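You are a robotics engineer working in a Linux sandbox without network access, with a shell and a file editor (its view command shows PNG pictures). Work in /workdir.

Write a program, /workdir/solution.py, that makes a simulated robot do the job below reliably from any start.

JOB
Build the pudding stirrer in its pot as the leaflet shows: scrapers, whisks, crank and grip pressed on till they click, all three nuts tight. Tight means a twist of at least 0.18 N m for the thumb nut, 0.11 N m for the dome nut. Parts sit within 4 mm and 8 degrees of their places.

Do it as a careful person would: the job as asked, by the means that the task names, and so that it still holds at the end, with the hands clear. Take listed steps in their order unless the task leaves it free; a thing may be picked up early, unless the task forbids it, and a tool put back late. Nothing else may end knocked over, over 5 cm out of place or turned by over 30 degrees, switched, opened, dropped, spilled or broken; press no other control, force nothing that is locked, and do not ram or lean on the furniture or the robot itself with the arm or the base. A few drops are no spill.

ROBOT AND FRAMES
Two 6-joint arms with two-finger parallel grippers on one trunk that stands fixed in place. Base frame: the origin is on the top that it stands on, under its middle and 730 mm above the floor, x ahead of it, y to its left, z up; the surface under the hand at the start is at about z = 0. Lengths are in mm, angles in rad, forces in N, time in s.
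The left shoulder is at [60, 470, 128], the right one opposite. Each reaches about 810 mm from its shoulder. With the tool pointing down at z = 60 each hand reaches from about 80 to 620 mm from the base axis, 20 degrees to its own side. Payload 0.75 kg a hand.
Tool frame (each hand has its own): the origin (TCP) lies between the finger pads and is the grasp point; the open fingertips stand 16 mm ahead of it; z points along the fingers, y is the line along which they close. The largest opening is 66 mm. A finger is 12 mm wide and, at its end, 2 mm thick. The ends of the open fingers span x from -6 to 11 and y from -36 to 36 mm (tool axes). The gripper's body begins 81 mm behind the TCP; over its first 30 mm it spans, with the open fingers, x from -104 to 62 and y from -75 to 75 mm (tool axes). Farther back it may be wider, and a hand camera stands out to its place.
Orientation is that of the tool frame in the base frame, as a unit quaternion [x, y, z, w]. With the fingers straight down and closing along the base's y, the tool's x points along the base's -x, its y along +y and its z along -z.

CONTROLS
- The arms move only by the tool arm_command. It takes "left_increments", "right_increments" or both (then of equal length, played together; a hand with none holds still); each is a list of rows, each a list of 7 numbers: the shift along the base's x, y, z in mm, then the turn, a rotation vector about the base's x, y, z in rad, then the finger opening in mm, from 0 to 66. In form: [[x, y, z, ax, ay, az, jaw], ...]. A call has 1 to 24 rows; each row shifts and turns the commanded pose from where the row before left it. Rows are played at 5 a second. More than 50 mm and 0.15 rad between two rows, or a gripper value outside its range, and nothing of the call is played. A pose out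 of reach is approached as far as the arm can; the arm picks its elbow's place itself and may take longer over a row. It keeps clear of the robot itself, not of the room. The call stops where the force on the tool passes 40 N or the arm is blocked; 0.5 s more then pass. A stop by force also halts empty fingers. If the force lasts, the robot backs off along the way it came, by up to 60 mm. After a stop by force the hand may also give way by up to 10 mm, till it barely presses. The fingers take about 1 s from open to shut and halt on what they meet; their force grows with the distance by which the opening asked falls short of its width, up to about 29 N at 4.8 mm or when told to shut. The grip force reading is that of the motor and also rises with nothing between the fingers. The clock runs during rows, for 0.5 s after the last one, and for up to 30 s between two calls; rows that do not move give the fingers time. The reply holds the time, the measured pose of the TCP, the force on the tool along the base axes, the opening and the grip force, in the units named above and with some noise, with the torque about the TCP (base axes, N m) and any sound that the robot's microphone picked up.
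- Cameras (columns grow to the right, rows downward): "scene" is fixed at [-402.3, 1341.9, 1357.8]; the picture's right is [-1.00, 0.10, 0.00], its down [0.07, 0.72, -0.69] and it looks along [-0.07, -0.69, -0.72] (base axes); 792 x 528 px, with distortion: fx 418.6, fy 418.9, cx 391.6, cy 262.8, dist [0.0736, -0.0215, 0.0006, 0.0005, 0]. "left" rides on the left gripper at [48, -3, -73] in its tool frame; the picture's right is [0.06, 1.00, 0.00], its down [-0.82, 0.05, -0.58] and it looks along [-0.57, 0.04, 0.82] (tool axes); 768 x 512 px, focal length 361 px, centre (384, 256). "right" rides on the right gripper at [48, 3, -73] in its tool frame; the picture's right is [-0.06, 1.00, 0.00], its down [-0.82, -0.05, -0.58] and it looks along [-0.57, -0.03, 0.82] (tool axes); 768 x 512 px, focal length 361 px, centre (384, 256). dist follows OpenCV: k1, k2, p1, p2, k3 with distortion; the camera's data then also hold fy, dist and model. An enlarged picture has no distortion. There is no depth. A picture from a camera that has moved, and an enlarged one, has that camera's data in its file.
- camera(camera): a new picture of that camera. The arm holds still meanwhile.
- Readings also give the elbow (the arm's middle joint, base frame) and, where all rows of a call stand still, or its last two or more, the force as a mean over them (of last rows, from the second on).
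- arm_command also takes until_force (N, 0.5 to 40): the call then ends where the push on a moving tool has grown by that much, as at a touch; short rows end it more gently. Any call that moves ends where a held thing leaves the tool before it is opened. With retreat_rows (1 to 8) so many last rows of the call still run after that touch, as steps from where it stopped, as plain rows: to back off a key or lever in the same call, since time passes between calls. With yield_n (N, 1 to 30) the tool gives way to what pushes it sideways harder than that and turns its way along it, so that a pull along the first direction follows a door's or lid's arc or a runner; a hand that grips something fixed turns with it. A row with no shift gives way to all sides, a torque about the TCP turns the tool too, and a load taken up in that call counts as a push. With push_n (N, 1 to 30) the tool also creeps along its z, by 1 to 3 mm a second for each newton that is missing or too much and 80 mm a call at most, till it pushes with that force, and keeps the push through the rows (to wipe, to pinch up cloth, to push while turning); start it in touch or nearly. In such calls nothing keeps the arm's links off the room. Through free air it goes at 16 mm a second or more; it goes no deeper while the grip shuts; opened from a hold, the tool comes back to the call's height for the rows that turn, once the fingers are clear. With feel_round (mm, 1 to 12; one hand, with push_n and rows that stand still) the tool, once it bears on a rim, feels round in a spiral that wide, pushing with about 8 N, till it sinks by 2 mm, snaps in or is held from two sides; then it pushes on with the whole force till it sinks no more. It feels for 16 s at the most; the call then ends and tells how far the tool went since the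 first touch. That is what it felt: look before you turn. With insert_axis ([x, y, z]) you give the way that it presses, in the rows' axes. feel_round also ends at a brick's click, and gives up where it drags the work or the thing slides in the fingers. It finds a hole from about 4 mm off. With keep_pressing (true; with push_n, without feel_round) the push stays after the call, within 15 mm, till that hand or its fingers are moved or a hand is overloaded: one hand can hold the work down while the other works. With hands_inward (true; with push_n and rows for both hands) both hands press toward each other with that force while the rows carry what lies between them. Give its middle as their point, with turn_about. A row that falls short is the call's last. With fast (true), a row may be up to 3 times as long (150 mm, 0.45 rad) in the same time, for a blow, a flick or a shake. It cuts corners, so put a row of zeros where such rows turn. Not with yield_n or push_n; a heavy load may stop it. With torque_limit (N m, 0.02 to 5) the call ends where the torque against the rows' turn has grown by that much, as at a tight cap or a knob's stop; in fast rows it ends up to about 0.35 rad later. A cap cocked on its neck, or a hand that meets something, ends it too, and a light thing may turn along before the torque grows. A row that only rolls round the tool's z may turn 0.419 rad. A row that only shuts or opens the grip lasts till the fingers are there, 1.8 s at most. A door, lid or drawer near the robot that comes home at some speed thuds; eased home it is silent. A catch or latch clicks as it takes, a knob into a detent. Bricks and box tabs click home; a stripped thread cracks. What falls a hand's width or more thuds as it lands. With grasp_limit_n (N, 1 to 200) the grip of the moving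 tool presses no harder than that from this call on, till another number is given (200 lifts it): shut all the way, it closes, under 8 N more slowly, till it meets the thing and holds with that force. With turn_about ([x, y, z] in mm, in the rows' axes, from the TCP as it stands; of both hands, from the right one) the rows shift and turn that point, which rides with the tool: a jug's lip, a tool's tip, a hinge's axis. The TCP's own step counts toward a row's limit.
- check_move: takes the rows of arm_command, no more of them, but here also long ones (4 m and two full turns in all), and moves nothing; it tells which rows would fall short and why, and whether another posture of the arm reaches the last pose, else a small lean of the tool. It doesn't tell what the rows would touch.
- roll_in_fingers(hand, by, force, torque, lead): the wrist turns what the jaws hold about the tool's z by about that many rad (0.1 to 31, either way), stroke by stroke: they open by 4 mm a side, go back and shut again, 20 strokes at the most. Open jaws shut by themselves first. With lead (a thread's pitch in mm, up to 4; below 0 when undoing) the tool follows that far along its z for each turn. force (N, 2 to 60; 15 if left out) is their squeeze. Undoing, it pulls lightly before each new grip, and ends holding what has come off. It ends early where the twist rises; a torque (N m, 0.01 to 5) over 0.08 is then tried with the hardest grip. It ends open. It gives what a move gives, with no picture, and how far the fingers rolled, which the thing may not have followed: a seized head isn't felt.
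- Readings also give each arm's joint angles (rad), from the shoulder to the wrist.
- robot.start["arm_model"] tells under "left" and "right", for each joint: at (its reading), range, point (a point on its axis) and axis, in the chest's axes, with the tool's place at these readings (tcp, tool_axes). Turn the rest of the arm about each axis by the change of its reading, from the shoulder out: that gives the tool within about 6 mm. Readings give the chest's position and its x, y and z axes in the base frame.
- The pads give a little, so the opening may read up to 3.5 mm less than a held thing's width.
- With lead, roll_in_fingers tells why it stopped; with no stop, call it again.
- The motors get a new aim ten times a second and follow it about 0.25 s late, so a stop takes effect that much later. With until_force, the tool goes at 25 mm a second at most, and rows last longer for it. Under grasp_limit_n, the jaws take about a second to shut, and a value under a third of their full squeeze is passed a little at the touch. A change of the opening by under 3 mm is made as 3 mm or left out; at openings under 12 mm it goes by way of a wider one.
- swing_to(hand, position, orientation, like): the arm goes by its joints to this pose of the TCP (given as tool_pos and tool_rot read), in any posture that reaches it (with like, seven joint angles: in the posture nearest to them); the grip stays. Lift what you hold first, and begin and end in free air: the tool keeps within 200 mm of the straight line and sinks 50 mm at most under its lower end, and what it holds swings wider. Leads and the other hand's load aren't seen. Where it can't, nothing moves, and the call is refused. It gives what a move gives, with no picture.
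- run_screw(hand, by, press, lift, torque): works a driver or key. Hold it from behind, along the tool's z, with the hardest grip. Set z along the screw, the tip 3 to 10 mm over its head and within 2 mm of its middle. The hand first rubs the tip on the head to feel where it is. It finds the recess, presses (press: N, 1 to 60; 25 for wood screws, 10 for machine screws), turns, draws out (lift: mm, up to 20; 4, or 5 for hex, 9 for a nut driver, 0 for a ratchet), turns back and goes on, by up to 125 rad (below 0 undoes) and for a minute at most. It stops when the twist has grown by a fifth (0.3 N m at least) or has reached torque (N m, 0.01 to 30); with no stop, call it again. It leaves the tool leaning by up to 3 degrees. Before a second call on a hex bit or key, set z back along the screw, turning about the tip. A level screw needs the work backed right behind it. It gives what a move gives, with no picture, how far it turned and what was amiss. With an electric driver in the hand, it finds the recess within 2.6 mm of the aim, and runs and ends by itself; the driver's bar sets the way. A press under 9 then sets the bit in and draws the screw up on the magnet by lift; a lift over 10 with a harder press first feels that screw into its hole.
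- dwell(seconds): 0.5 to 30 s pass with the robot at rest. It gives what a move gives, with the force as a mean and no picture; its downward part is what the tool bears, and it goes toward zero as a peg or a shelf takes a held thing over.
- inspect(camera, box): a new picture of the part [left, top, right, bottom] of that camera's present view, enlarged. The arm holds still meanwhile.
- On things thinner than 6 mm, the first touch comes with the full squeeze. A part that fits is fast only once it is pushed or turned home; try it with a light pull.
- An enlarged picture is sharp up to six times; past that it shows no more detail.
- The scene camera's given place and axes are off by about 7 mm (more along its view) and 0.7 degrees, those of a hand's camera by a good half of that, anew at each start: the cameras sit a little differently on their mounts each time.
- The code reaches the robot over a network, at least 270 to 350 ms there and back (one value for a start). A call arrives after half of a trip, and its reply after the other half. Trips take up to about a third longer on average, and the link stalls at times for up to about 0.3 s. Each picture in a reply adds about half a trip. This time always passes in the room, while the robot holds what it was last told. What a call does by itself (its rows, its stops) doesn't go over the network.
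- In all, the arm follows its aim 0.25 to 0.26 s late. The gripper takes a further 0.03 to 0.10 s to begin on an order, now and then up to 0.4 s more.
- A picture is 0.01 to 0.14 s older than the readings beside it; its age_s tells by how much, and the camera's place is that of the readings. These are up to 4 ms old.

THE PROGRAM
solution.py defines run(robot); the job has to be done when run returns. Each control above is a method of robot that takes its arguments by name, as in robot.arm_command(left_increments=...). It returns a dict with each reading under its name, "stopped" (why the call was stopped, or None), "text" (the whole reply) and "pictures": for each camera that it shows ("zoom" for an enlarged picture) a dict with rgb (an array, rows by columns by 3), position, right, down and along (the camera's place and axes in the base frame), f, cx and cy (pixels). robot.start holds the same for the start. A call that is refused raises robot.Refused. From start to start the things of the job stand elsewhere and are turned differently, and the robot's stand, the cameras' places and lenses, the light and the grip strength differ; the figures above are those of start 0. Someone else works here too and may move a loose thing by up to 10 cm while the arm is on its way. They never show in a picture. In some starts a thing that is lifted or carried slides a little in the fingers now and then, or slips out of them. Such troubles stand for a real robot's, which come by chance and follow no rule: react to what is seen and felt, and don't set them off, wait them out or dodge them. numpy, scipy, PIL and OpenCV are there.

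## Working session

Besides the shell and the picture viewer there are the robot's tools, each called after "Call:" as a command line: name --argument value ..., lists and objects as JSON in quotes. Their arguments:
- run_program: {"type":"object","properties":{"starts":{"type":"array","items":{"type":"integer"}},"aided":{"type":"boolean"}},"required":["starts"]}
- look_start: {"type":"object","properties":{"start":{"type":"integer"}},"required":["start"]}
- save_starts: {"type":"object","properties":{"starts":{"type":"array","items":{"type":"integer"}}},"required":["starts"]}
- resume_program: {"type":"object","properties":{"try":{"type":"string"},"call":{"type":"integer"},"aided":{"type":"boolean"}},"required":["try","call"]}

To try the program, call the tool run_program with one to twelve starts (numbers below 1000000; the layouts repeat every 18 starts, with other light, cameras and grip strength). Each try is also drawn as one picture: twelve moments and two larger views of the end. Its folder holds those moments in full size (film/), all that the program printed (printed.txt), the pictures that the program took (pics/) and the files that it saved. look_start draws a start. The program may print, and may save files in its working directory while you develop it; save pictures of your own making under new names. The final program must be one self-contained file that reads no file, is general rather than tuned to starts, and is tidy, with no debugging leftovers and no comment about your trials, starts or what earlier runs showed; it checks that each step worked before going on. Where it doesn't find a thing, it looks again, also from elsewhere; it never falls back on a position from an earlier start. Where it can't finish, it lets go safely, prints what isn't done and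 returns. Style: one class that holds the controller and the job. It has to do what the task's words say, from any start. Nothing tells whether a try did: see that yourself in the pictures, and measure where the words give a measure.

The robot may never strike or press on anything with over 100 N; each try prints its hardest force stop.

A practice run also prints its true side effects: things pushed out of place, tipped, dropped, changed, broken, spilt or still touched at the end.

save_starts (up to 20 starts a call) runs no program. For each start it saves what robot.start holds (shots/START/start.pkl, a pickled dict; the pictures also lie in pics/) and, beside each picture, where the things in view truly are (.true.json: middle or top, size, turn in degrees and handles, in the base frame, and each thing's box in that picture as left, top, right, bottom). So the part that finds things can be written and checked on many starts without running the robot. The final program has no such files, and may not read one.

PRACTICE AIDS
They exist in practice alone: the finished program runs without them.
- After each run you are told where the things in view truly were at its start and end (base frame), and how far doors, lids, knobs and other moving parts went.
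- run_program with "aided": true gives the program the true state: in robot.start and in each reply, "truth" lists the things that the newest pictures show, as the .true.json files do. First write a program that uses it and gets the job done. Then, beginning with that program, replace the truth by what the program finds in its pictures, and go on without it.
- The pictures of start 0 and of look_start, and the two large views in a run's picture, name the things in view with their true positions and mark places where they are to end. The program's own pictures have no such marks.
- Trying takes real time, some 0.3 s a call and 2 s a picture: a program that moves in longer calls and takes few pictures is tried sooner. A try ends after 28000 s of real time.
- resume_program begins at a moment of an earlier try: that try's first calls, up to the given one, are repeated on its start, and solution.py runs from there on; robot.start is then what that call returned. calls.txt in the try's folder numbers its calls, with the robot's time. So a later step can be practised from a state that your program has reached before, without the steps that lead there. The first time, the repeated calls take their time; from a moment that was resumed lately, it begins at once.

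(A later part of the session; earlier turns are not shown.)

```bash
cd /workdir && cat src/35_finding.py src/60_measuring.py
```

```text
# ---------------------------------------------------------------- finding shapes

CELL, LAYER, LAYERS = 2.5, 5.0, 28


def shown(view, points, screens, margin=25):
    """Which points a picture shows from steeply above, past the fingers and other screening bodies."""
    eye, pixels = view.pose[:3, 3], project(view, points)
    seen = ((pixels > margin) & (pixels < PICTURE - margin)).all(1) & (unit(eye - points)[:, 2] > 0.72)
    for body, place in (*view.fingers, *screens):
        back = inverse(place)
        seen[seen] = ~hidden_by(body, apply(back, points[seen]), apply(back, eye))
    return seen


def crests(tones, grain, spread):
    """A picture's edges, blurred a little. Each is a complex number: its strength, and twice the angle of its normal."""
    edges = ((cv2.Sobel(tones, -1, 1, 0, scale=1 / 8) + 1j * cv2.Sobel(tones, -1, 0, 1, scale=1 / 8)) ** 2).sum(2)
    strength, angle = np.abs(edges), np.angle(edges) / 2
    here, across = np.dstack(np.indices(edges.shape)[::-1]), np.dstack([np.cos(angle), np.sin(angle)])
    edges *= (strength > sample(strength, here + across)) & (strength > sample(strength, here - across))
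    return ndimage.gaussian_filter(2.2 * spread * edges / (strength + grain ** 2), spread)


def tints(view, pixels):
    """By how much some pixels are lighter than their surroundings, as logarithms of red, green and blue."""
    step = round(4 * view.f / FOCAL)
    if not hasattr(view, "around"):
        coarse = np.ascontiguousarray(view.rgb[step // 2::step, step // 2::step])
        view.around = cv2.medianBlur(coarse, 21).astype(np.float32)
    here = np.maximum(np.exp(sample(prepared(view), pixels)) - 20, 0)
    return np.log((here + 4) / (sample(view.around, pixels / step - 0.5) + 4))


def laid_flat(view, screens):
    """A picture laid flat on the table round the spot under the camera: its weight there, its edges and its tints."""
    half, eye = 160, view.pose[:3, 3]
    plane = pose((*(eye[:2] - half * CELL), 0)) @ np.diag([CELL / 2, CELL / 2, 1, 1])
    pixels = project(view, apply(plane, np.mgrid[:4 * half, :4 * half, :1].T[0])).clip(-9, 999)
    coarse = apply(plane, np.mgrid[:half // 2, :half // 2, :1].T.reshape(-1, 3) * 8 + (3, 3, 12))
    seen = ndimage.binary_erosion(shown(view, coarse, screens, 3).reshape(half // 2, -1))
    weight = (seen * unit(eye - coarse)[:, 2].reshape(seen.shape) ** 4).repeat(4, 0).repeat(4, 1).astype(np.float32)
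    edges = crests(sample(prepared(view), pixels), 1.5 * view.grain, 1.4)[::2, ::2]
    edges -= ndimage.gaussian_filter(edges * weight, 7) / (ndimage.gaussian_filter(weight, 7) + 0.001)
    return np.dstack([np.ones_like(weight), edges.real, edges.imag, tints(view, pixels[::2, ::2])]) * weight[..., None]


def evidence(views, spots, screens):
    """The level edges and the tints that pictures agree on round some spots, in fiftieths, for each layer of height."""
    low = spots[:, :2].min(0) - 40
    size = np.ceil((spots[:, :2].max(0) + 40 - low) / CELL).astype(int)
    flats, layers = [laid_flat(view, screens) for view in views], []
    for layer in range(LAYERS):
        sums = np.zeros((size[1], size[0], 6), np.float32)
        for flat, eye in zip(flats, (view.pose[:3, 3] for view in views)):
            scale = eye[2] / (eye[2] - layer * LAYER)
            warp = np.c_[scale * np.eye(2), scale * (low - eye[:2]) / CELL + len(flat) / 2]
            sums += cv2.warpAffine(flat, warp, tuple(size), flags=cv2.INTER_LINEAR | cv2.WARP_INVERSE_MAP)
        layers.append(np.round(50 * sums[..., 1:] / (sums[..., :1] + 0.15)).clip(-127, 127).astype(np.int8))
    return SimpleNamespace(low=low, views=views, screens=screens, layers=layers)


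def stencil(body, rest):
    """Evenly spread points on the edges that a resting body shows from above, and the headings of their normals."""
    view = SimpleNamespace(pose=shift(z=1500) @ turn(np.pi * X), f=1500.0, centre=PICTURE / 2, fingers=[])
    edges = seen_edges(body, rest, view, most=2000)
    order = np.argsort(np.arctan2(*edges.points[:, :2].T))
    shares = np.cumsum(edges.weights[order])
    count = int(np.clip(shares[-1] / 4, 30, 90))
    chosen = order[np.searchsorted(shares, (np.arange(count) + 0.5) / count * shares[-1])]
    return edges.points[chosen], -np.arctan2(edges.normals[chosen, 1], edges.normals[chosen, 0])


@lru_cache(maxsize=None)
def core(kind):
    """Some points well inside a part."""
    body = BODIES[kind]
    points = np.random.default_rng(0).uniform(body.low, body.high, (3000, 3))
    return points[np.argsort(-np.minimum(depth_inside(body, points), 2.5), kind="stable")[:24]]


def rests(kind):
    """The ways in which a part can lie with its middle over the origin: pairs of a pose and the yaws to turn that by."""
    body, symmetry = BULKS[kind], KINDS[kind].symmetry if kind in KINDS else 2
    for tilt, floor in product(LOOKS[kind].tilts, LOOKS[kind].floors):
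        period = 2 * np.pi if tilt % 180 else symmetry and 2 * np.pi / symmetry
        for roll in (0, np.pi / 2) if symmetry and tilt % 180 else (0,):
            tilted = turn(np.radians(tilt) * X) @ turn(roll * Z)
            yield (shift(*-apply(tilted, body.middle)[:2], floor - apply(tilted, body.corners)[:, 2].min()) @ tilted,
                   np.linspace(0, period, int(period * body.radius / 5.5) + 1, endpoint=False))


def matches(field, kind):
    """The poses of a part that agree best with the evidence, best first."""
    body, tint = BODIES[kind], LOOKS[kind].tint
    pad, (rows, columns) = int(body.radius / CELL) + 2, field.layers[0].shape[:2]

    @lru_cache(maxsize=None)
    def votes(layer, sector):
        values = (0.4 * np.clip(field.layers[layer][..., 2:] @ tint, -25, 50) if sector is None
                  else field.layers[layer][..., :2] @ np.float32(level(np.pi * sector / 6)[:2]))
        return np.pad(np.round(values).clip(-127, 127).astype(np.int8), pad)

    def mean_vote(points, sectors):
        total = np.zeros((rows, columns), np.int16)
        for (x, y, z), sector in zip(np.round(points / (CELL, CELL, LAYER)).astype(int), sectors):
            total += votes(min(z, LAYERS - 1), sector)[pad + y:pad + y + rows, pad + x:pad + x + columns]
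        return total / np.float32(len(points))

    best, which, places = np.zeros((rows, columns)), np.zeros((rows, columns), int), []
    for rest, yaws in rests(kind):
        outline, normals = stencil(body, rest)
        for yaw in yaws:
            score = (mean_vote(apply(turn(yaw * Z), outline), np.round((normals + yaw) * 12 / np.pi).astype(int) % 12)
                     + mean_vote(apply(turn(yaw * Z) @ rest, core(kind)), [None] * len(core(kind))))
            which[score > best] = len(places)
            best = np.maximum(best, score)
            places.append(turn(yaw * Z) @ rest)
    peaks = np.argwhere((best == ndimage.maximum_filter(best, 11)) & (best > 0))
    return [shift(*field.low + CELL * np.array([column, row])) @ places[which[row, column]]
            for row, column in peaks[np.argsort(-best[tuple(peaks.T)])[:100]]]


def sweep(body, guesses, views, others=()):
    """The best few of many guesses at a pose, each shifted sideways to where the pictures' edges agree most."""
    middles = np.array([apply(guess, body.middle) for guess in guesses])
    spot, steps = middles.mean(0), np.array(list(product(np.arange(-14, 15, 2), np.arange(-14, 15, 2), [0])))
    maps, offsets, found, best = [], [], [], []
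    for view in views:
        scale, centre = view.f / norm(spot - view.pose[:3, 3]), project(view, spot)
        span, step = 1.5 * (body.radius + norm(middles - spot).max() + 15) * scale, max(scale / 2, 1.0)
        window = centre + np.mgrid[-span:span:step, -span:span:step].T
        edges = crests(sample(prepared(view), window), view.grain * step ** 0.5, max(1.2 * scale / step, 1.2))
        edges *= ((window >= 0) & (window < PICTURE)).all(2)
        maps.append((np.dstack([edges.real, edges.imag]), step))
        offsets.append(project(view, spot + steps) - centre - window[0, 0])
    for guess in guesses:
        scores = np.zeros(len(steps))
        for view, (picture, step), offset in zip(views, maps, offsets):
            edges = seen_edges(body, guess, view, others, most=int(np.clip(4 * body.radius, 120, 350)))
            if len(edges.points) > 4:
                angles = 2 * np.arctan2(*edges.normals.T[::-1])
                weights = np.c_[np.cos(angles), np.sin(angles)] * edges.weights[:, None] / edges.weights.sum()
                scores += np.tensordot(sample(picture, (edges.pixels + offset[:, None]) / step), weights)
        found.append((scores.max(), pose(steps[scores.argmax()]) @ guess))
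    for _, guess in sorted(found, key=lambda item: -item[0]):
        if len(best) < 4 and all(np.abs(guess - other)[:3, :3].max() > 8 / max(body.radius, 23) for other in best):
            best.append(guess)
    return best


def fit_standing(kind, body, place, views, others):
    """Fit an upright part, with all that rides on it; where that is in doubt, it may have been turned further."""
    fits = [fit_shape(body, place, views, others, 5.0, STANDING)]
    if views and fits[0][1] < SURE:
        far = np.pi if kind == "crank" else 0.4 * bool(KINDS[kind].symmetry)
        turns = [place @ turn(yaw * Z) for yaw in np.arange(-far, far + 0.01, 2.5 / body.radius)]
        fits += [fit_shape(body, guess, views, others, 2.0, STANDING) for guess in sweep(body, turns, views, others)]
    return max(fits, key=lambda fit: fit[1])


def colour_score(kind, place, views):
    """How well the pictures show a part's colour where it is placed, up to 1."""
    inside = apply(place, core(kind))
    return np.mean([np.clip(tints(view, project(view, inside)[None]) @ LOOKS[kind].tint, -0.5, 1) for view in views])


def overlaps(kind, place, others):
    """Whether a placed part would lie within one of some other placed bodies."""
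    return any((depth_inside(body, apply(inverse(there) @ place, core(kind))) > -4).mean() > 0.2 for body, there in others)


def floor(supports, points):
    """The height of the table or board under each of some points."""
    points = points * (1, 1, 0) + 2 * Z
    return np.max([np.where(depth_inside(body, apply(inverse(place), points)) > 0, body.high[2], 0.0)
                   for body, place in supports], axis=0)


def afloat(kind, place, supports):
    """How far a placed part is over the table or the board."""
    points = apply(place, BULKS[kind].corners)
    return (points[:, 2] - floor(supports, points)).min()


def fit_resting(kind, guess, views, supports, others):
    """Fit a loose part. Its match is that of its edges, as far as others leave them in sight; its score also
    counts its colour and how it is borne."""
    place, match = fit_shape(BODIES[kind], guess, views, others, 3.5, RESTING)
    if others:
        in_sight, whole = (sum(seen_edges(BODIES[kind], place, view, each).weights.sum() for view in views)
                           for each in (others, ()))
        match *= min(2 * in_sight / max(whole, 1), 1)
    unborne = abs(afloat(kind, place, supports)) - (12 if kind == "bridge" else 4)
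    score = match + 0.4 * colour_score(kind, place, views) - np.clip(0.04 * unborne, 0, 0.2)
    return SimpleNamespace(kind=kind, place=place, match=match, score=score)


def fit_loose(kind, place, views, supports, others=()):
    """Fit a part that may lie otherwise than guessed; of a whisk, just one of the dark ends may have been matched."""
    def best(guesses):
        return max((fit_resting(kind, guess, views, supports, others) for guess in guesses), key=lambda find: find.score)

    spot = apply(place, BODIES[kind].middle)
    if len(LOOKS[kind].tilts) == 1:
        return best([place] + [place @ turn(np.pi / 2 * Z)] * (kind == "paddle"))
    lying = [shift(*spot[:2]) @ turn(yaw * Z) @ rest for rest, yaws in rests(kind) for yaw in yaws]
    find = best([place, about(spot, turn(np.pi * Z)) @ place, *sweep(BODIES[kind], lying, views)])
    if kind == "whisk" and find.match < SURE and abs(find.place[2, 2]) < 0.5:
        return best([find.place, find.place @ shift(z=45), find.place @ shift(z=-45),
                     *(about(apply(find.place, end * Z), turn(np.pi * Z)) @ find.place for end in (10, 55))])
    return find


def slot_score(place, views):
    """A scraper's ends look alike but for the slot: whether the pictures show that where it is placed."""
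    points = apply(place, np.outer((-11, -10, 10, 11, -4, -2, 2, 4), X))
    reds = [sample(prepared(view), project(view, points)[None])[0, :, 0] for view in views
            if unit(place[:3, 3] - view.pose[:3, 3]) @ place[:3, 2] > 0.25]
    return np.clip(np.mean([red[:4] - red[4:] for red in reds]) - 0.09, -0.08, 0.1) if reds else 0.0


def fit_closely(kind, place, views, supports, others):
    """Fit a loose part to enlarged pictures; it may also lie end for end, or askew on something."""
    finds, tilts = [fit_loose(kind, place, views, supports, others)], LOOKS[kind].tilts
    flips = [np.radians(tilt) for tilt in tilts if tilt % 180 == 0 and len(tilts) > 1]
    for flip, tip in product(flips, (0 * Z, 0.4 * Z, -0.4 * Z, 0.25 * X, -0.25 * X)):
        guess = finds[0].place @ about(BODIES[kind].middle, turn(flip * Y) @ turn(tip))
        finds.append(fit_resting(kind, guess, views, supports, others))
    find = max(finds, key=lambda find: find.score + 0.01 * find.place[:3, 2] @ place[:3, 2]
               + (slot_score(find.place, views) if kind == "scraper" else 0))
    return find.place, find.match


def candidates(field, kinds, supports, others=()):
    """Where parts of some kinds may lie, apart from each other and from some placed bodies; best first."""
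    finds, kept = [], []
    for kind in kinds:
        places = [place for place in matches(field, kind) if not overlaps(kind, place, others)]
        for place in places[:9 if len(LOOKS[kind].tilts) > 1 else 4]:
            middle = apply(place, BODIES[kind].middle)
            views = sorted((view for view in field.views if shown(view, middle[None], field.screens)[0]),
                           key=lambda view: norm(view.pose[:3, 3] - middle))[:8 if kind in BOARDS else 4]
            finds += [fit_loose(kind, place, views, supports)] if views else []
    for find in sorted(finds, key=lambda find: -find.score):
        if not overlaps(find.kind, find.place, [*others, *((BULKS[each.kind], each.place) for each in kept)]):
            kept.append(find)
    return kept


def levelling(feet):
    """The motion that brings some points of a nearly level plane to z = 0."""
    slope_x, slope_y, height = np.linalg.lstsq(np.c_[feet[:, :2], np.ones(len(feet))], feet[:, 2], rcond=None)[0]
    return swing((-slope_x, -slope_y, 1), Z) @ shift(z=-height)


def facing(place, direction):
    """Of the two poses of a part that looks the same after half a turn, the one whose x is nearer to a direction."""
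    return place if place[:3, 0] @ direction > 0 else place @ turn(np.pi * Z)

    # ------------------------------------------------------------ measuring parts

    def members(self, part):
        """A part and all that rides on it; the paddle turns freely, so it is no member of the pot."""
        return [part] + [member for other in self.parts if other.base is part and other.kind != "paddle"
                         for member in self.members(other)]

    def outline(self, part):
        """The shape of a part with its members."""
        members = self.members(part)
        return BODIES[part.kind] if len(members) == 1 else shape(
            *[moved(BODIES[member.kind], inverse(part.place) @ member.place) for member in members], spacing=2)

    def neighbours(self, part):
        """The other parts that may hide some of a part."""
        body, members = BODIES[part.kind], self.members(part)
        return [(BODIES[other.kind], other.place) for other in self.parts if other not in members and
                norm((other.place - part.place)[:2, 3]) < 40 + 1.3 * (BODIES[other.kind].radius + body.radius)]

    def put(self, part, place):
        """Keep a new pose for a part, and move along what is fitted to it. On a peg, only a seat's height can change."""
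        part.place = place
        if part.base:
            seat = inverse(part.base.place) @ place
            part.seat = shift(z=(seat - part.seat)[2, 3]) @ part.seat if part.kind in PEGGED else seat
        for other in self.parts:
            if other.base is part:
                self.put(other, place @ other.seat)

    def measure(self, part, margin=12.0):
        """Look at a part from several sides; tells whether it is near the place where it was thought to be."""
        self.put(part, part.place)
        body, others, place, pot = self.outline(part), self.neighbours(part), part.place, self.the("pot")
        in_pot = norm((place - pot.place)[:2, 3]) < 70 and place[2, 3] < 60
        loose = not part.base and part is not pot
        for _ in range(3):
            slopes, screens = ((55, 68, 80), ()) if in_pot else ((42, 58, 78), others)
            aim, views = place, self.look_at(body, place, margin, slopes, screens)
            place, score = (fit_shape(body, aim, views, others, 5.0) if loose
                            else fit_standing(part.kind, body, aim, views, others))
            if views and loose and apply(aim, body.corners)[:, 2].min() < 25:
                place, score = fit_closely(part.kind, place if score > LIKELY else aim, views, self.supports, others)
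            if score < LIKELY:
                return False
            if norm(apply(place, body.middle) - apply(aim, body.middle)) < 9:
                break
        self.put(part, facing(place, pot.place[:3, 0]) if loose and part.kind == "paddle" else place)
        return True

    def locate(self, part):
        """Measure where a part is, after a search if need be; tells how far off it was thought to be."""
        middle, before = BODIES[part.kind].middle, part.place
        found = self.measure(part)
        if part.base and not found:
            self.locate(self.the("pot"))
            if not self.measure(part, 60.0):
                raise Trouble(f"the {part.kind} is not to be seen on its seat")
        elif not found:
            self.search(part)
        return norm((apply(part.place, middle) - apply(before, middle))[:2])

    def arrive(self, hand, part, tool):
        """Travel to a pose near a part, and make sure that the part has not been moved meanwhile."""
        arm, body = self.arms[hand], self.outline(part)
        self.travel(hand, tool, rest=2)
        if arm.held:
            arm.held.place = self.tool(hand) @ arm.hold
        view = self.close_up(hand, body, part.place)
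        if not view or fit_shape(body, part.place, [view], self.neighbours(part), 1.5, UNMOVED)[1] < LIKELY:
            if self.locate(part) > 1.5:
                raise Trouble(f"the {part.kind} has been moved")
            self.travel(hand, tool, rest=2)

    def measure_held(self, hand, *helpers, known=False):
        """Measure how a part sits in the fingers; tells how far off that was thought to be.

        A hold that is known from a better view is only given up for one that fits clearly better.
        """
        arm, tool = self.arms[hand], self.tool(hand)
        part, body = arm.held, BODIES[arm.held.kind]
        part.place = tool @ arm.hold
        views = [view for view in (self.close_up(each, body, part.place, 14.0) for each in (hand, *helpers)) if view]
        tool, others = views[0].tool, self.neighbours(part)
        fits = [fit_shape(body, tool @ arm.hold, views, others, 2.5, HELD, tool)]
        for slide, pitch in product((0, 5, 10), (0, 0.2, -0.2)) if fits[0][1] < 0.48 else ():
            guess = shift(z=slide) @ about(PAD, turn(pitch * Y)) @ arm.hold
            place, score = fit_shape(body, tool @ guess, views, others, 4.0, HELD, tool)
            fits.append((place, score - 0.05))
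        if known:
            fits.append((tool @ arm.hold, fit_shape(body, tool @ arm.hold, views, others, 0.6, STILL, tool)[1] + 0.07))
        part.place, score = max(fits, key=lambda fit: fit[1])
        if score < 0.3:
            raise Trouble(f"the {part.kind} does not sit in the fingers as it should")
        before, arm.hold = arm.hold, inverse(tool) @ part.place
        return norm((arm.hold - before)[:3, 3])
```

```bash
cd /workdir && cat src/62_finding.py src/65_handling.py
```

```text
    # ------------------------------------------------------------ finding parts

    def spots(self):
        """Points spread over all of the table that the hands reach."""
        points = np.array(list(product(range(-60, 661, 20), range(-640, 641, 20), [12.0])))
        reach = np.min([norm((points - arm.base[:3, 3])[:, :2]) for arm in self.arms.values()], axis=0)
        return points[(reach > 110) & (reach < 680)]

    def screens(self):
        """The large things that hide parts of the table."""
        return self.fixtures + [(BODIES[part.kind], part.place) for part in self.parts if part.kind == "pot"]

    def overviews(self, spots):
        """Pictures from high up, enough of them to show each of some spots three times."""
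        random, options, chosen, views = self.random, [], [], []
        screens = self.screens()
        while len(options) < 500:
            hand, target, yaw = random.choice(HANDS), random.choice(spots), random.uniform(-np.pi, np.pi)
            eye = target + random.uniform(300, 430) * unit(Z - random.uniform(0.05, 0.6) * level(yaw))
            tool = self.looking_at(hand, target, eye, row=115)
            joints = joints_for(self.arms[hand], tool)
            if easy(joints) and tool[0, 3] > 110 and tool[2, 3] > 215 and abs(joints[5]) < 1.8:
                view = SimpleNamespace(pose=tool @ self.arms[hand].mount, f=FOCAL, centre=PICTURE / 2,
                                       fingers=[(fingers(OPEN), tool)])
                options.append(SimpleNamespace(hand=str(hand), tool=tool, joints=joints, seen=shown(view, spots, screens)))
        wanted = np.ones(len(spots))
        while options and len(chosen) < 26:
            best = max(options, key=lambda each: each.seen @ wanted)
            if best.seen @ wanted < 0.012 * len(spots):
                break
            options = [each for each in options if each is not best]
            if self.is_free(best.hand, best.joints, self.obstacles(), 40.0):
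                chosen.append(best)
                options = [each for each in options if norm((each.tool - best.tool)[:3, 3]) > 45]
                wanted[best.seen] *= 0.4 * (wanted[best.seen] > 0.2)
        for hand, arm in self.arms.items():
            stops = [each for each in chosen if each.hand == hand]
            while stops:
                best = min(stops, key=lambda each: np.abs((each.joints - arm.joints) / JOINT_STEP).max())
                stops = [each for each in stops if each is not best]
                self.park(OTHER[hand])
                arm.jaw = arm.jaw if arm.held else OPEN
                self.travel(hand, best.tool, rest=2)
                views.append(self.photograph(hand))
        return views

    def survey(self, leaflet):
        """Find the boards and all parts, and level the calibrated frame on the table."""
        self.supports = [(TABLE, pose())]
        self.fixtures = [(LEAFLET, leaflet), (WALL_BEHIND_LEAFLET, shift(leaflet[0, 3])), (TRUNK, pose())]
        self.fixtures += [(ARM_FOOT, shift(*arm.shoulder[:2, 3])) for arm in self.arms.values()]
        spots, views = np.array([spot for spot in self.spots() if spot[0] > 50]), []
        for _ in range(3):
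            views += self.overviews(spots)
            field = evidence(views, spots, self.fixtures)
            finds = candidates(field, ["pot"], self.supports)[:1] + candidates(field, BOARDS, self.supports)[:2]
            if len(finds) == 3 and min(find.score for find in finds) > LIKELY:
                break
        else:
            raise Trouble("the pot and the two boards are not to be seen")
        motion = levelling(np.vstack([apply(find.place, oblong(200, 200, 0)) for find in finds]))
        for arm in self.arms.values():
            arm.base = motion @ arm.base
        for view in views:
            view.pose, view.fingers = motion @ view.pose, [(body, motion @ place) for body, place in view.fingers]
        pot, *boards = [shift(*(motion @ find.place)[:2, 3]) @ turn(heading(find.place[:3, 0]) * Z) for find in finds]
        self.supports += [(BODIES[find.kind], board) for find, board in zip(finds[1:], boards)]
        self.parts = [Part("pot", facing(pot, -Y))]
        self.find_parts(evidence(views, spots, self.screens()))

    def find_parts(self, field):
        """Take each loose part to be where it shows best; those in doubt are then looked at closely."""
        doubtful = []
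        for kind in [kind for kind in LOOKS if kind in KINDS and kind != "pot"]:
            finds = candidates(field, [kind], self.supports, self.obstacles())
            rivals = finds[LOOKS[kind].count:][:2]
            for k in range(LOOKS[kind].count):
                self.parts.append(Part(kind, finds[k].place if k < len(finds) else shift(z=-300)))
                if k >= len(finds) or finds[k].score < max([0.45] + [find.score for find in rivals]) + 0.15:
                    doubtful.append((self.parts[-1], rivals))
        for part, rivals in doubtful:
            self.insist(lambda: self.measure(part) or self.found_among(part, rivals) or self.search(part))
        self.stands = [(BULKS["bridge"], self.the("bridge").place)]

    def apart_from(self, part):
        """The placed bodies that neither are a part nor rest on it."""
        return self.obstacles(part, *(other for each in self.parts if each.base is part for other in self.members(each)))

    def found_among(self, part, finds):
        """Look closely at some candidates for a part; tells whether one of them has turned out to be it."""
        last = part.place
        for find in finds:
            if not overlaps(part.kind, find.place, self.apart_from(part)):
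                self.put(part, facing(find.place, last[:3, 0]) if KINDS[part.kind].symmetry == 2 else find.place)
                if self.measure(part):
                    return True
                self.put(part, last)
        return False

    def search(self, part):
        """Look for a part round the spot where it was, then all over the table."""
        spots, screens = self.spots(), self.fixtures if part.kind == "pot" else self.screens()
        for radius in (130, 260, np.inf, np.inf):
            near = spots[norm((spots - part.place[:3, 3])[:, :2]) < radius]
            views = self.overviews(near) if len(near) else []
            if views and self.found_among(part, candidates(evidence(views, near, screens), [part.kind], self.supports,
                                                           self.apart_from(part))[:3]):
                return
        raise Trouble(f"the {part.kind} is nowhere to be seen")

    # ------------------------------------------------------------ choosing grasps

    def effort(self, hand, *tools):
        """The worst strain over some tool poses; infinite if one is out of reach."""
        postures = [joints_for(self.arms[hand], tool) for tool in tools]
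        return np.inf if any(joints is None for joints in postures) else max(map(strain, postures))

    def easiest(self, options, opening, others):
        """Of options (cost, hand, tool pose, ...), the cheapest once cramped room is counted in; or None."""
        best = None
        for cost, hand, tool, *rest in sorted(options, key=lambda option: option[0]):
            if cost >= (best[0] if best else np.inf):
                break
            room = self.room(hand, tool, others, opening, enough=10)
            cost += 0.15 * (10 - room) + 0.6 * max(2.5 - room, 0)
            if room > -2.5 and cost < (best[0] if best else np.inf):
                best = cost, hand, tool, *rest
        return best

    def easiest_of(self, tools, opening, others):
        """The hand and the tool pose that suit best for coming in along the fingers."""
        best = self.easiest([(self.effort(hand, tool, tool @ shift(z=-45)), hand, tool)
                             for hand, tool in product(HANDS, tools)], opening, others)
        if best is None:
            raise Trouble(f"no hand gets to {np.round(tools[0][:3, 3])}")
        return best[1:]

    def best_seat(self, hand, part, hold, job):
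        """The cost of fitting a part with this hold, and the seat on its base that costs least."""
        sizes = KINDS[part.kind]
        seats = job.seats if angle_between(hold[:3, 2], -Z) < 0.65 else []
        tools = [(job.base.place @ seat @ inverse(hold), seat) for seat in seats]
        best = self.easiest([(self.effort(hand, tool, shift(z=sizes.clear) @ tool), hand, tool, seat)
                             for tool, seat in tools], sizes.width + 8, self.obstacles(part))
        return (best[0], best[3]) if best else (np.inf, None)

    def grasps(self, part):
        """The hands and tool poses that can take a part from about above, each after its cost."""
        kind, sizes = part.kind, KINDS[part.kind]
        ways = [("top", None, 0.0), ("side", None, 0.0), ("bottom", None, 0.0)]
        ways += [("side", sizes.top, 3.5)] if sizes.side and sizes.top > sizes.side + 15 else []
        for (way, height, extra), pitch in product(ways, PITCHES):
            for grasp in holds(kind, way, pitch, height):
                tool, over_top = part.place @ grasp, max(-grasp[2, 2], 0) * (way == "side")
                lean = angle_between(tool[:3, 2], -Z)
                for hand in HANDS if lean < 0.75 else ():
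                    cost = self.effort(hand, tool, shift(z=25) @ tool, tool @ shift(z=-45))
                    if cost < np.inf:
                        yield cost + extra + lean + 4 * abs(pitch) + 8 * over_top, hand, tool

    def eased(self, hand, tool, span, opening, ground, others):
        """The cost of a grasp's cramped room, and the grasp drawn back till the fingertips are off the ground."""
        def sunk(each):
            return 3.5 - min(self.room(hand, each, ground, width, enough=3.5) for width in (span, opening))

        back = min(sunk(tool), 5)
        tool = tool @ shift(z=-back)
        room = min(self.room(hand, tool @ shift(z=-far), others, opening, enough=8) for far in (0, 20, 45))
        cost = 0.3 * (8 - room) + 3 * max(-room, 0) + max(back - 2.5, 0) + 2 * sunk(tool)
        return cost if room > -4 else np.inf, tool

    def choose_grasp(self, part, job):
        """The hand, tool pose and opening to take a part with; best is a hold that also serves to fit it."""
        found = [(cost + self.random.uniform(0, self.mishaps), hand, tool) for cost, hand, tool in self.grasps(part)]
        rise = afloat(part.kind, part.place, self.supports)
        ground = [(body, shift(z=np.clip(rise, -1, 4) * (abs(rise) < 5)) @ place) for body, place in self.supports]
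        others, best = self.obstacles(part), (np.inf, None, None, None)
        for (cost, hand, tool), slack in product(sorted(found, key=lambda item: item[0])[:200], (20, 10)):
            cost += 0.03 * (20 - slack)
            if cost >= best[0]:
                continue
            span = span_between(part.kind, inverse(tool) @ part.place)
            extra, tool = self.eased(hand, tool, span, span + slack, ground, others)
            cost += extra
            if cost < best[0]:
                before = joints_for(self.arms[hand], tool @ shift(z=-45))
                cost += 0 if before is not None and self.way_out(hand, before, others, span + slack).safe else np.inf
            if job and cost < best[0]:
                cost += min(self.best_seat(hand, part, inverse(tool) @ part.place, job)[0], 6)
            if cost < best[0]:
                best = cost, hand, tool, span + slack
        if best[1] is None:
            raise Trouble(f"no hand can take the {part.kind} where it lies")
        return best[1:]

    # ------------------------------------------------------------ taking, passing and putting down

    def holder(self, part):
        return next((hand for hand in HANDS if self.arms[hand].held is part), None)

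    def close_in(self, hand, tool):
        """Come in along the open fingers, and shut them."""
        self.move(hand, tool @ shift(z=-12), step=15)
        self.settle(hand, tool, PAD, across=1.1, height=1.1)
        self.set_jaw(hand, 0.0)

    def take_hold(self, hand, part):
        """Check that the shut fingers have a part between them, and keep how it sits."""
        arm = self.arms[hand]
        hold = squeezed(part.kind, inverse(self.tool(hand)) @ part.place)
        if not span_between(part.kind, hold, 13) - 6 < arm.width + PAD_GIVE < span_between(part.kind, hold) + 4:
            raise Trouble(f"the fingers have not got hold of the {part.kind}")
        arm.held, arm.hold = part, hold

    def let_go(self, hand, extra=10.0, back=45.0):
        """Open the fingers a little and draw them off."""
        arm, tool = self.arms[hand], self.tool(hand)
        if arm.held:
            arm.held.place, arm.held = tool @ arm.hold, None
        self.set_jaw(hand, arm.width + extra)
        backs = [far for far in (back, back / 2, back / 4) if self.reaches(hand, tool @ shift(z=-far))]
        self.move(hand, tool @ shift(z=-max(backs, default=0)), step=10)

    def pick(self, part, job=None):
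        """Take up a part; tells with which hand."""
        self.locate(part)
        hand, tool, opening = self.choose_grasp(part, job)
        self.park(OTHER[hand])
        self.arms[hand].jaw = opening
        self.arrive(hand, part, tool @ shift(z=-45))
        self.close_in(hand, tool)
        self.take_hold(hand, part)
        self.play(hand, self.way_out(hand, self.arms[hand].joints, self.supports + self.obstacles()).path, rest=2)
        self.measure_held(hand)
        return hand

    def plan_hand_over(self, giver, job):
        """The giver's pose, and the other hand's hold and opening, for taking a part from its top; or None."""
        taker, arm = OTHER[giver], self.arms[giver]
        part, others, grasps, found = arm.held, self.obstacles(), [], []
        opening = KINDS[part.kind].width + 18
        giving = [(fingers(round(arm.width)), inverse(arm.hold)), (HOUSING, inverse(arm.hold))]
        for pitch in PITCHES:
            options = holds(part.kind, "top", pitch)
            cost = 4 * abs(pitch) + min(self.best_seat(taker, part, inverse(options[0]), job)[0], 6)
            rooms = [self.room(taker, grasp, giving, opening, enough=9) for grasp in options]
            grasps += [(cost + 0.4 * (9 - room), grasp) for room, grasp in zip(rooms, options) if room > 0]
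        grasps = sorted(grasps, key=lambda item: item[0])[:16]
        for (x, z), yaw, lean, roll in product(((360, 190), (350, 240), (290, 300)), (0, 0.5, -0.5, 1, -1),
                                               (0.3, 0.6, 0.9, 1.2, 1.5), range(12)):
            tool = tool_pose((x, 0, z), yaw - arm.side * np.pi / 2, lean) @ turn(roll * np.pi / 6 * Z)
            top = (tool @ arm.hold)[:3, 2]
            cost = self.effort(giver, tool, tool @ shift(z=-60)) if top[2] > -0.1 and top[1] * arm.side < 0 else np.inf
            for extra, grasp in grasps if cost < 3 else ():
                goal = tool @ arm.hold @ grasp
                found.append((cost + extra - 0.3 * top[2] + z / 300 + self.effort(taker, goal, goal @ shift(z=-60)),
                              tool, grasp))
        for cost, tool, grasp in sorted(found, key=lambda item: item[0])[:400]:
            giving = joints_for(arm, tool)
            taking = [joints_for(self.arms[taker], tool @ arm.hold @ grasp @ shift(z=-back)) for back in (0, 55)]
            if (cost < np.inf and self.is_free(giver, giving, others, 30) and self.is_free(taker, taking[0], others, 25)
                    and self.is_free(taker, taking[1], others + self.arm_bulk(giver, giving), 14)):
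                return tool, grasp, opening
        return None

    def hand_over(self, giver, job):
        """Pass a part to the other hand, which takes it from its top, if that can be done; tells which hand has it."""
        taker, arm = OTHER[giver], self.arms[giver]
        part = arm.held
        self.park(taker)
        plan = self.plan_hand_over(giver, job)
        if plan is None:
            return giver
        tool, grasp, self.arms[taker].jaw = plan
        self.travel(giver, tool, rest=3)
        self.measure_held(giver)
        self.travel(taker, part.place @ grasp @ shift(z=-55), rest=2, alone=False)
        self.measure_held(giver, taker)
        self.close_in(taker, part.place @ grasp)
        self.take_hold(taker, part)
        self.let_go(giver, 24, 60)
        self.measure_held(taker, giver)
        self.park(giver)
        return taker

    def gap(self, hand, seat):
        """How far the held part is over a seat, by the hand's readings."""
        return (self.tool(hand) @ self.arms[hand].hold - seat)[2, 3]

    def lower(self, hand, seat, beyond=2.0):
        """Lower the held part toward a seat until it bears; tells how far over the seat it is then."""
        gap = self.gap(hand, seat)
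        for _ in range(5):
            self.move(hand, shift(z=-beyond) @ seat @ inverse(self.arms[hand].hold), step=4, until_force=8)
            before, gap = gap, self.gap(hand, seat)
            if gap > before - 1.5 or (gap < 3 - beyond and not self.reply["stopped"]):
                break
        return gap

    def set_down(self, hand, taker, keep_off=()):
        """Put the held part on a free level spot, where some hand can easily take it again."""
        arm = self.arms[hand]
        body, others, found = BULKS[arm.held.kind], [*self.obstacles(), *self.stands, *keep_off], []
        resting = tool_pose((0, 0, 0), 0) @ arm.hold
        axis = resting[:3, 2]
        resting = swing(axis, axis * ((0, 0, 1) if abs(axis[2]) > 0.7 else (1, 1, 0))) @ resting
        resting = shift(*-apply(resting, body.middle)[:2], -apply(resting, body.corners)[:, 2].min()) @ resting
        for x, y in product(range(130, 471, 20), range(-400, 401, 25)):
            heights = floor(self.supports, circle(body.radius + 10, 0, (x, y)))
            reach = self.effort(taker, *[tool_pose((x, y, z), -self.arms[taker].side * 1.2) for z in (20, 110)])
            for k in range(8) if np.ptp(heights) < 1 else ():
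                spot = shift(x, y, heights[0]) @ turn(k * np.pi / 4 * Z) @ resting
                tool = spot @ inverse(arm.hold)
                found.append((min(reach, 9) + self.effort(hand, tool, shift(z=45) @ tool)
                              + norm((tool - self.tool(hand))[:2, 3]) / 400, spot, tool))
        for cost, spot, tool in sorted(found, key=lambda item: item[0]):
            if cost < np.inf and clearance(body, spot, others, 40) >= 40 and self.room(hand, tool, others, OPEN) >= 20:
                self.travel(hand, shift(z=45) @ tool)
                self.move(hand, shift(z=10) @ tool, step=12)
                self.lower(hand, spot, 6.0)
                return self.let_go(hand, 16)
        raise Trouble(f"there is no free spot for the {arm.held.kind}")

    def fetch(self, part, job):
        """Get a part into a hand that can fit it, by way of the other hand or the table; tells the hand and seat."""
        for _ in range(4):
            hand = self.holder(part) or self.pick(part, job)
            if angle_between(self.arms[hand].hold[:3, 2], -Z) > 0.75:
                hand = self.hand_over(hand, job)
            seat = self.best_seat(hand, part, self.arms[hand].hold, job)[1]
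            if seat is not None:
                return hand, seat
            self.set_down(hand, min(HANDS, key=lambda each: min(
                norm((job.base.place @ seat - self.arms[each].base)[:2, 3]) for seat in job.seats)))
        raise Trouble(f"the {part.kind} cannot be got into a hold that serves")

    def draw_back(self, keep):
        """After trouble, bring both hands up and away; unless they are to keep it, they put down what they hold."""
        for hand in sorted(HANDS, key=lambda each: bool(self.arms[each].held)):
            arm = self.arms[hand]
            for _ in range(3):
                try:
                    if arm.jaw < 1 and not arm.held:
                        self.let_go(hand)
                    if arm.held and not keep:
                        self.set_down(hand, hand)
                    self.park(hand)
                    break
                except (Trouble, self.robot.Refused) as trouble:
                    self.note(trouble)
```

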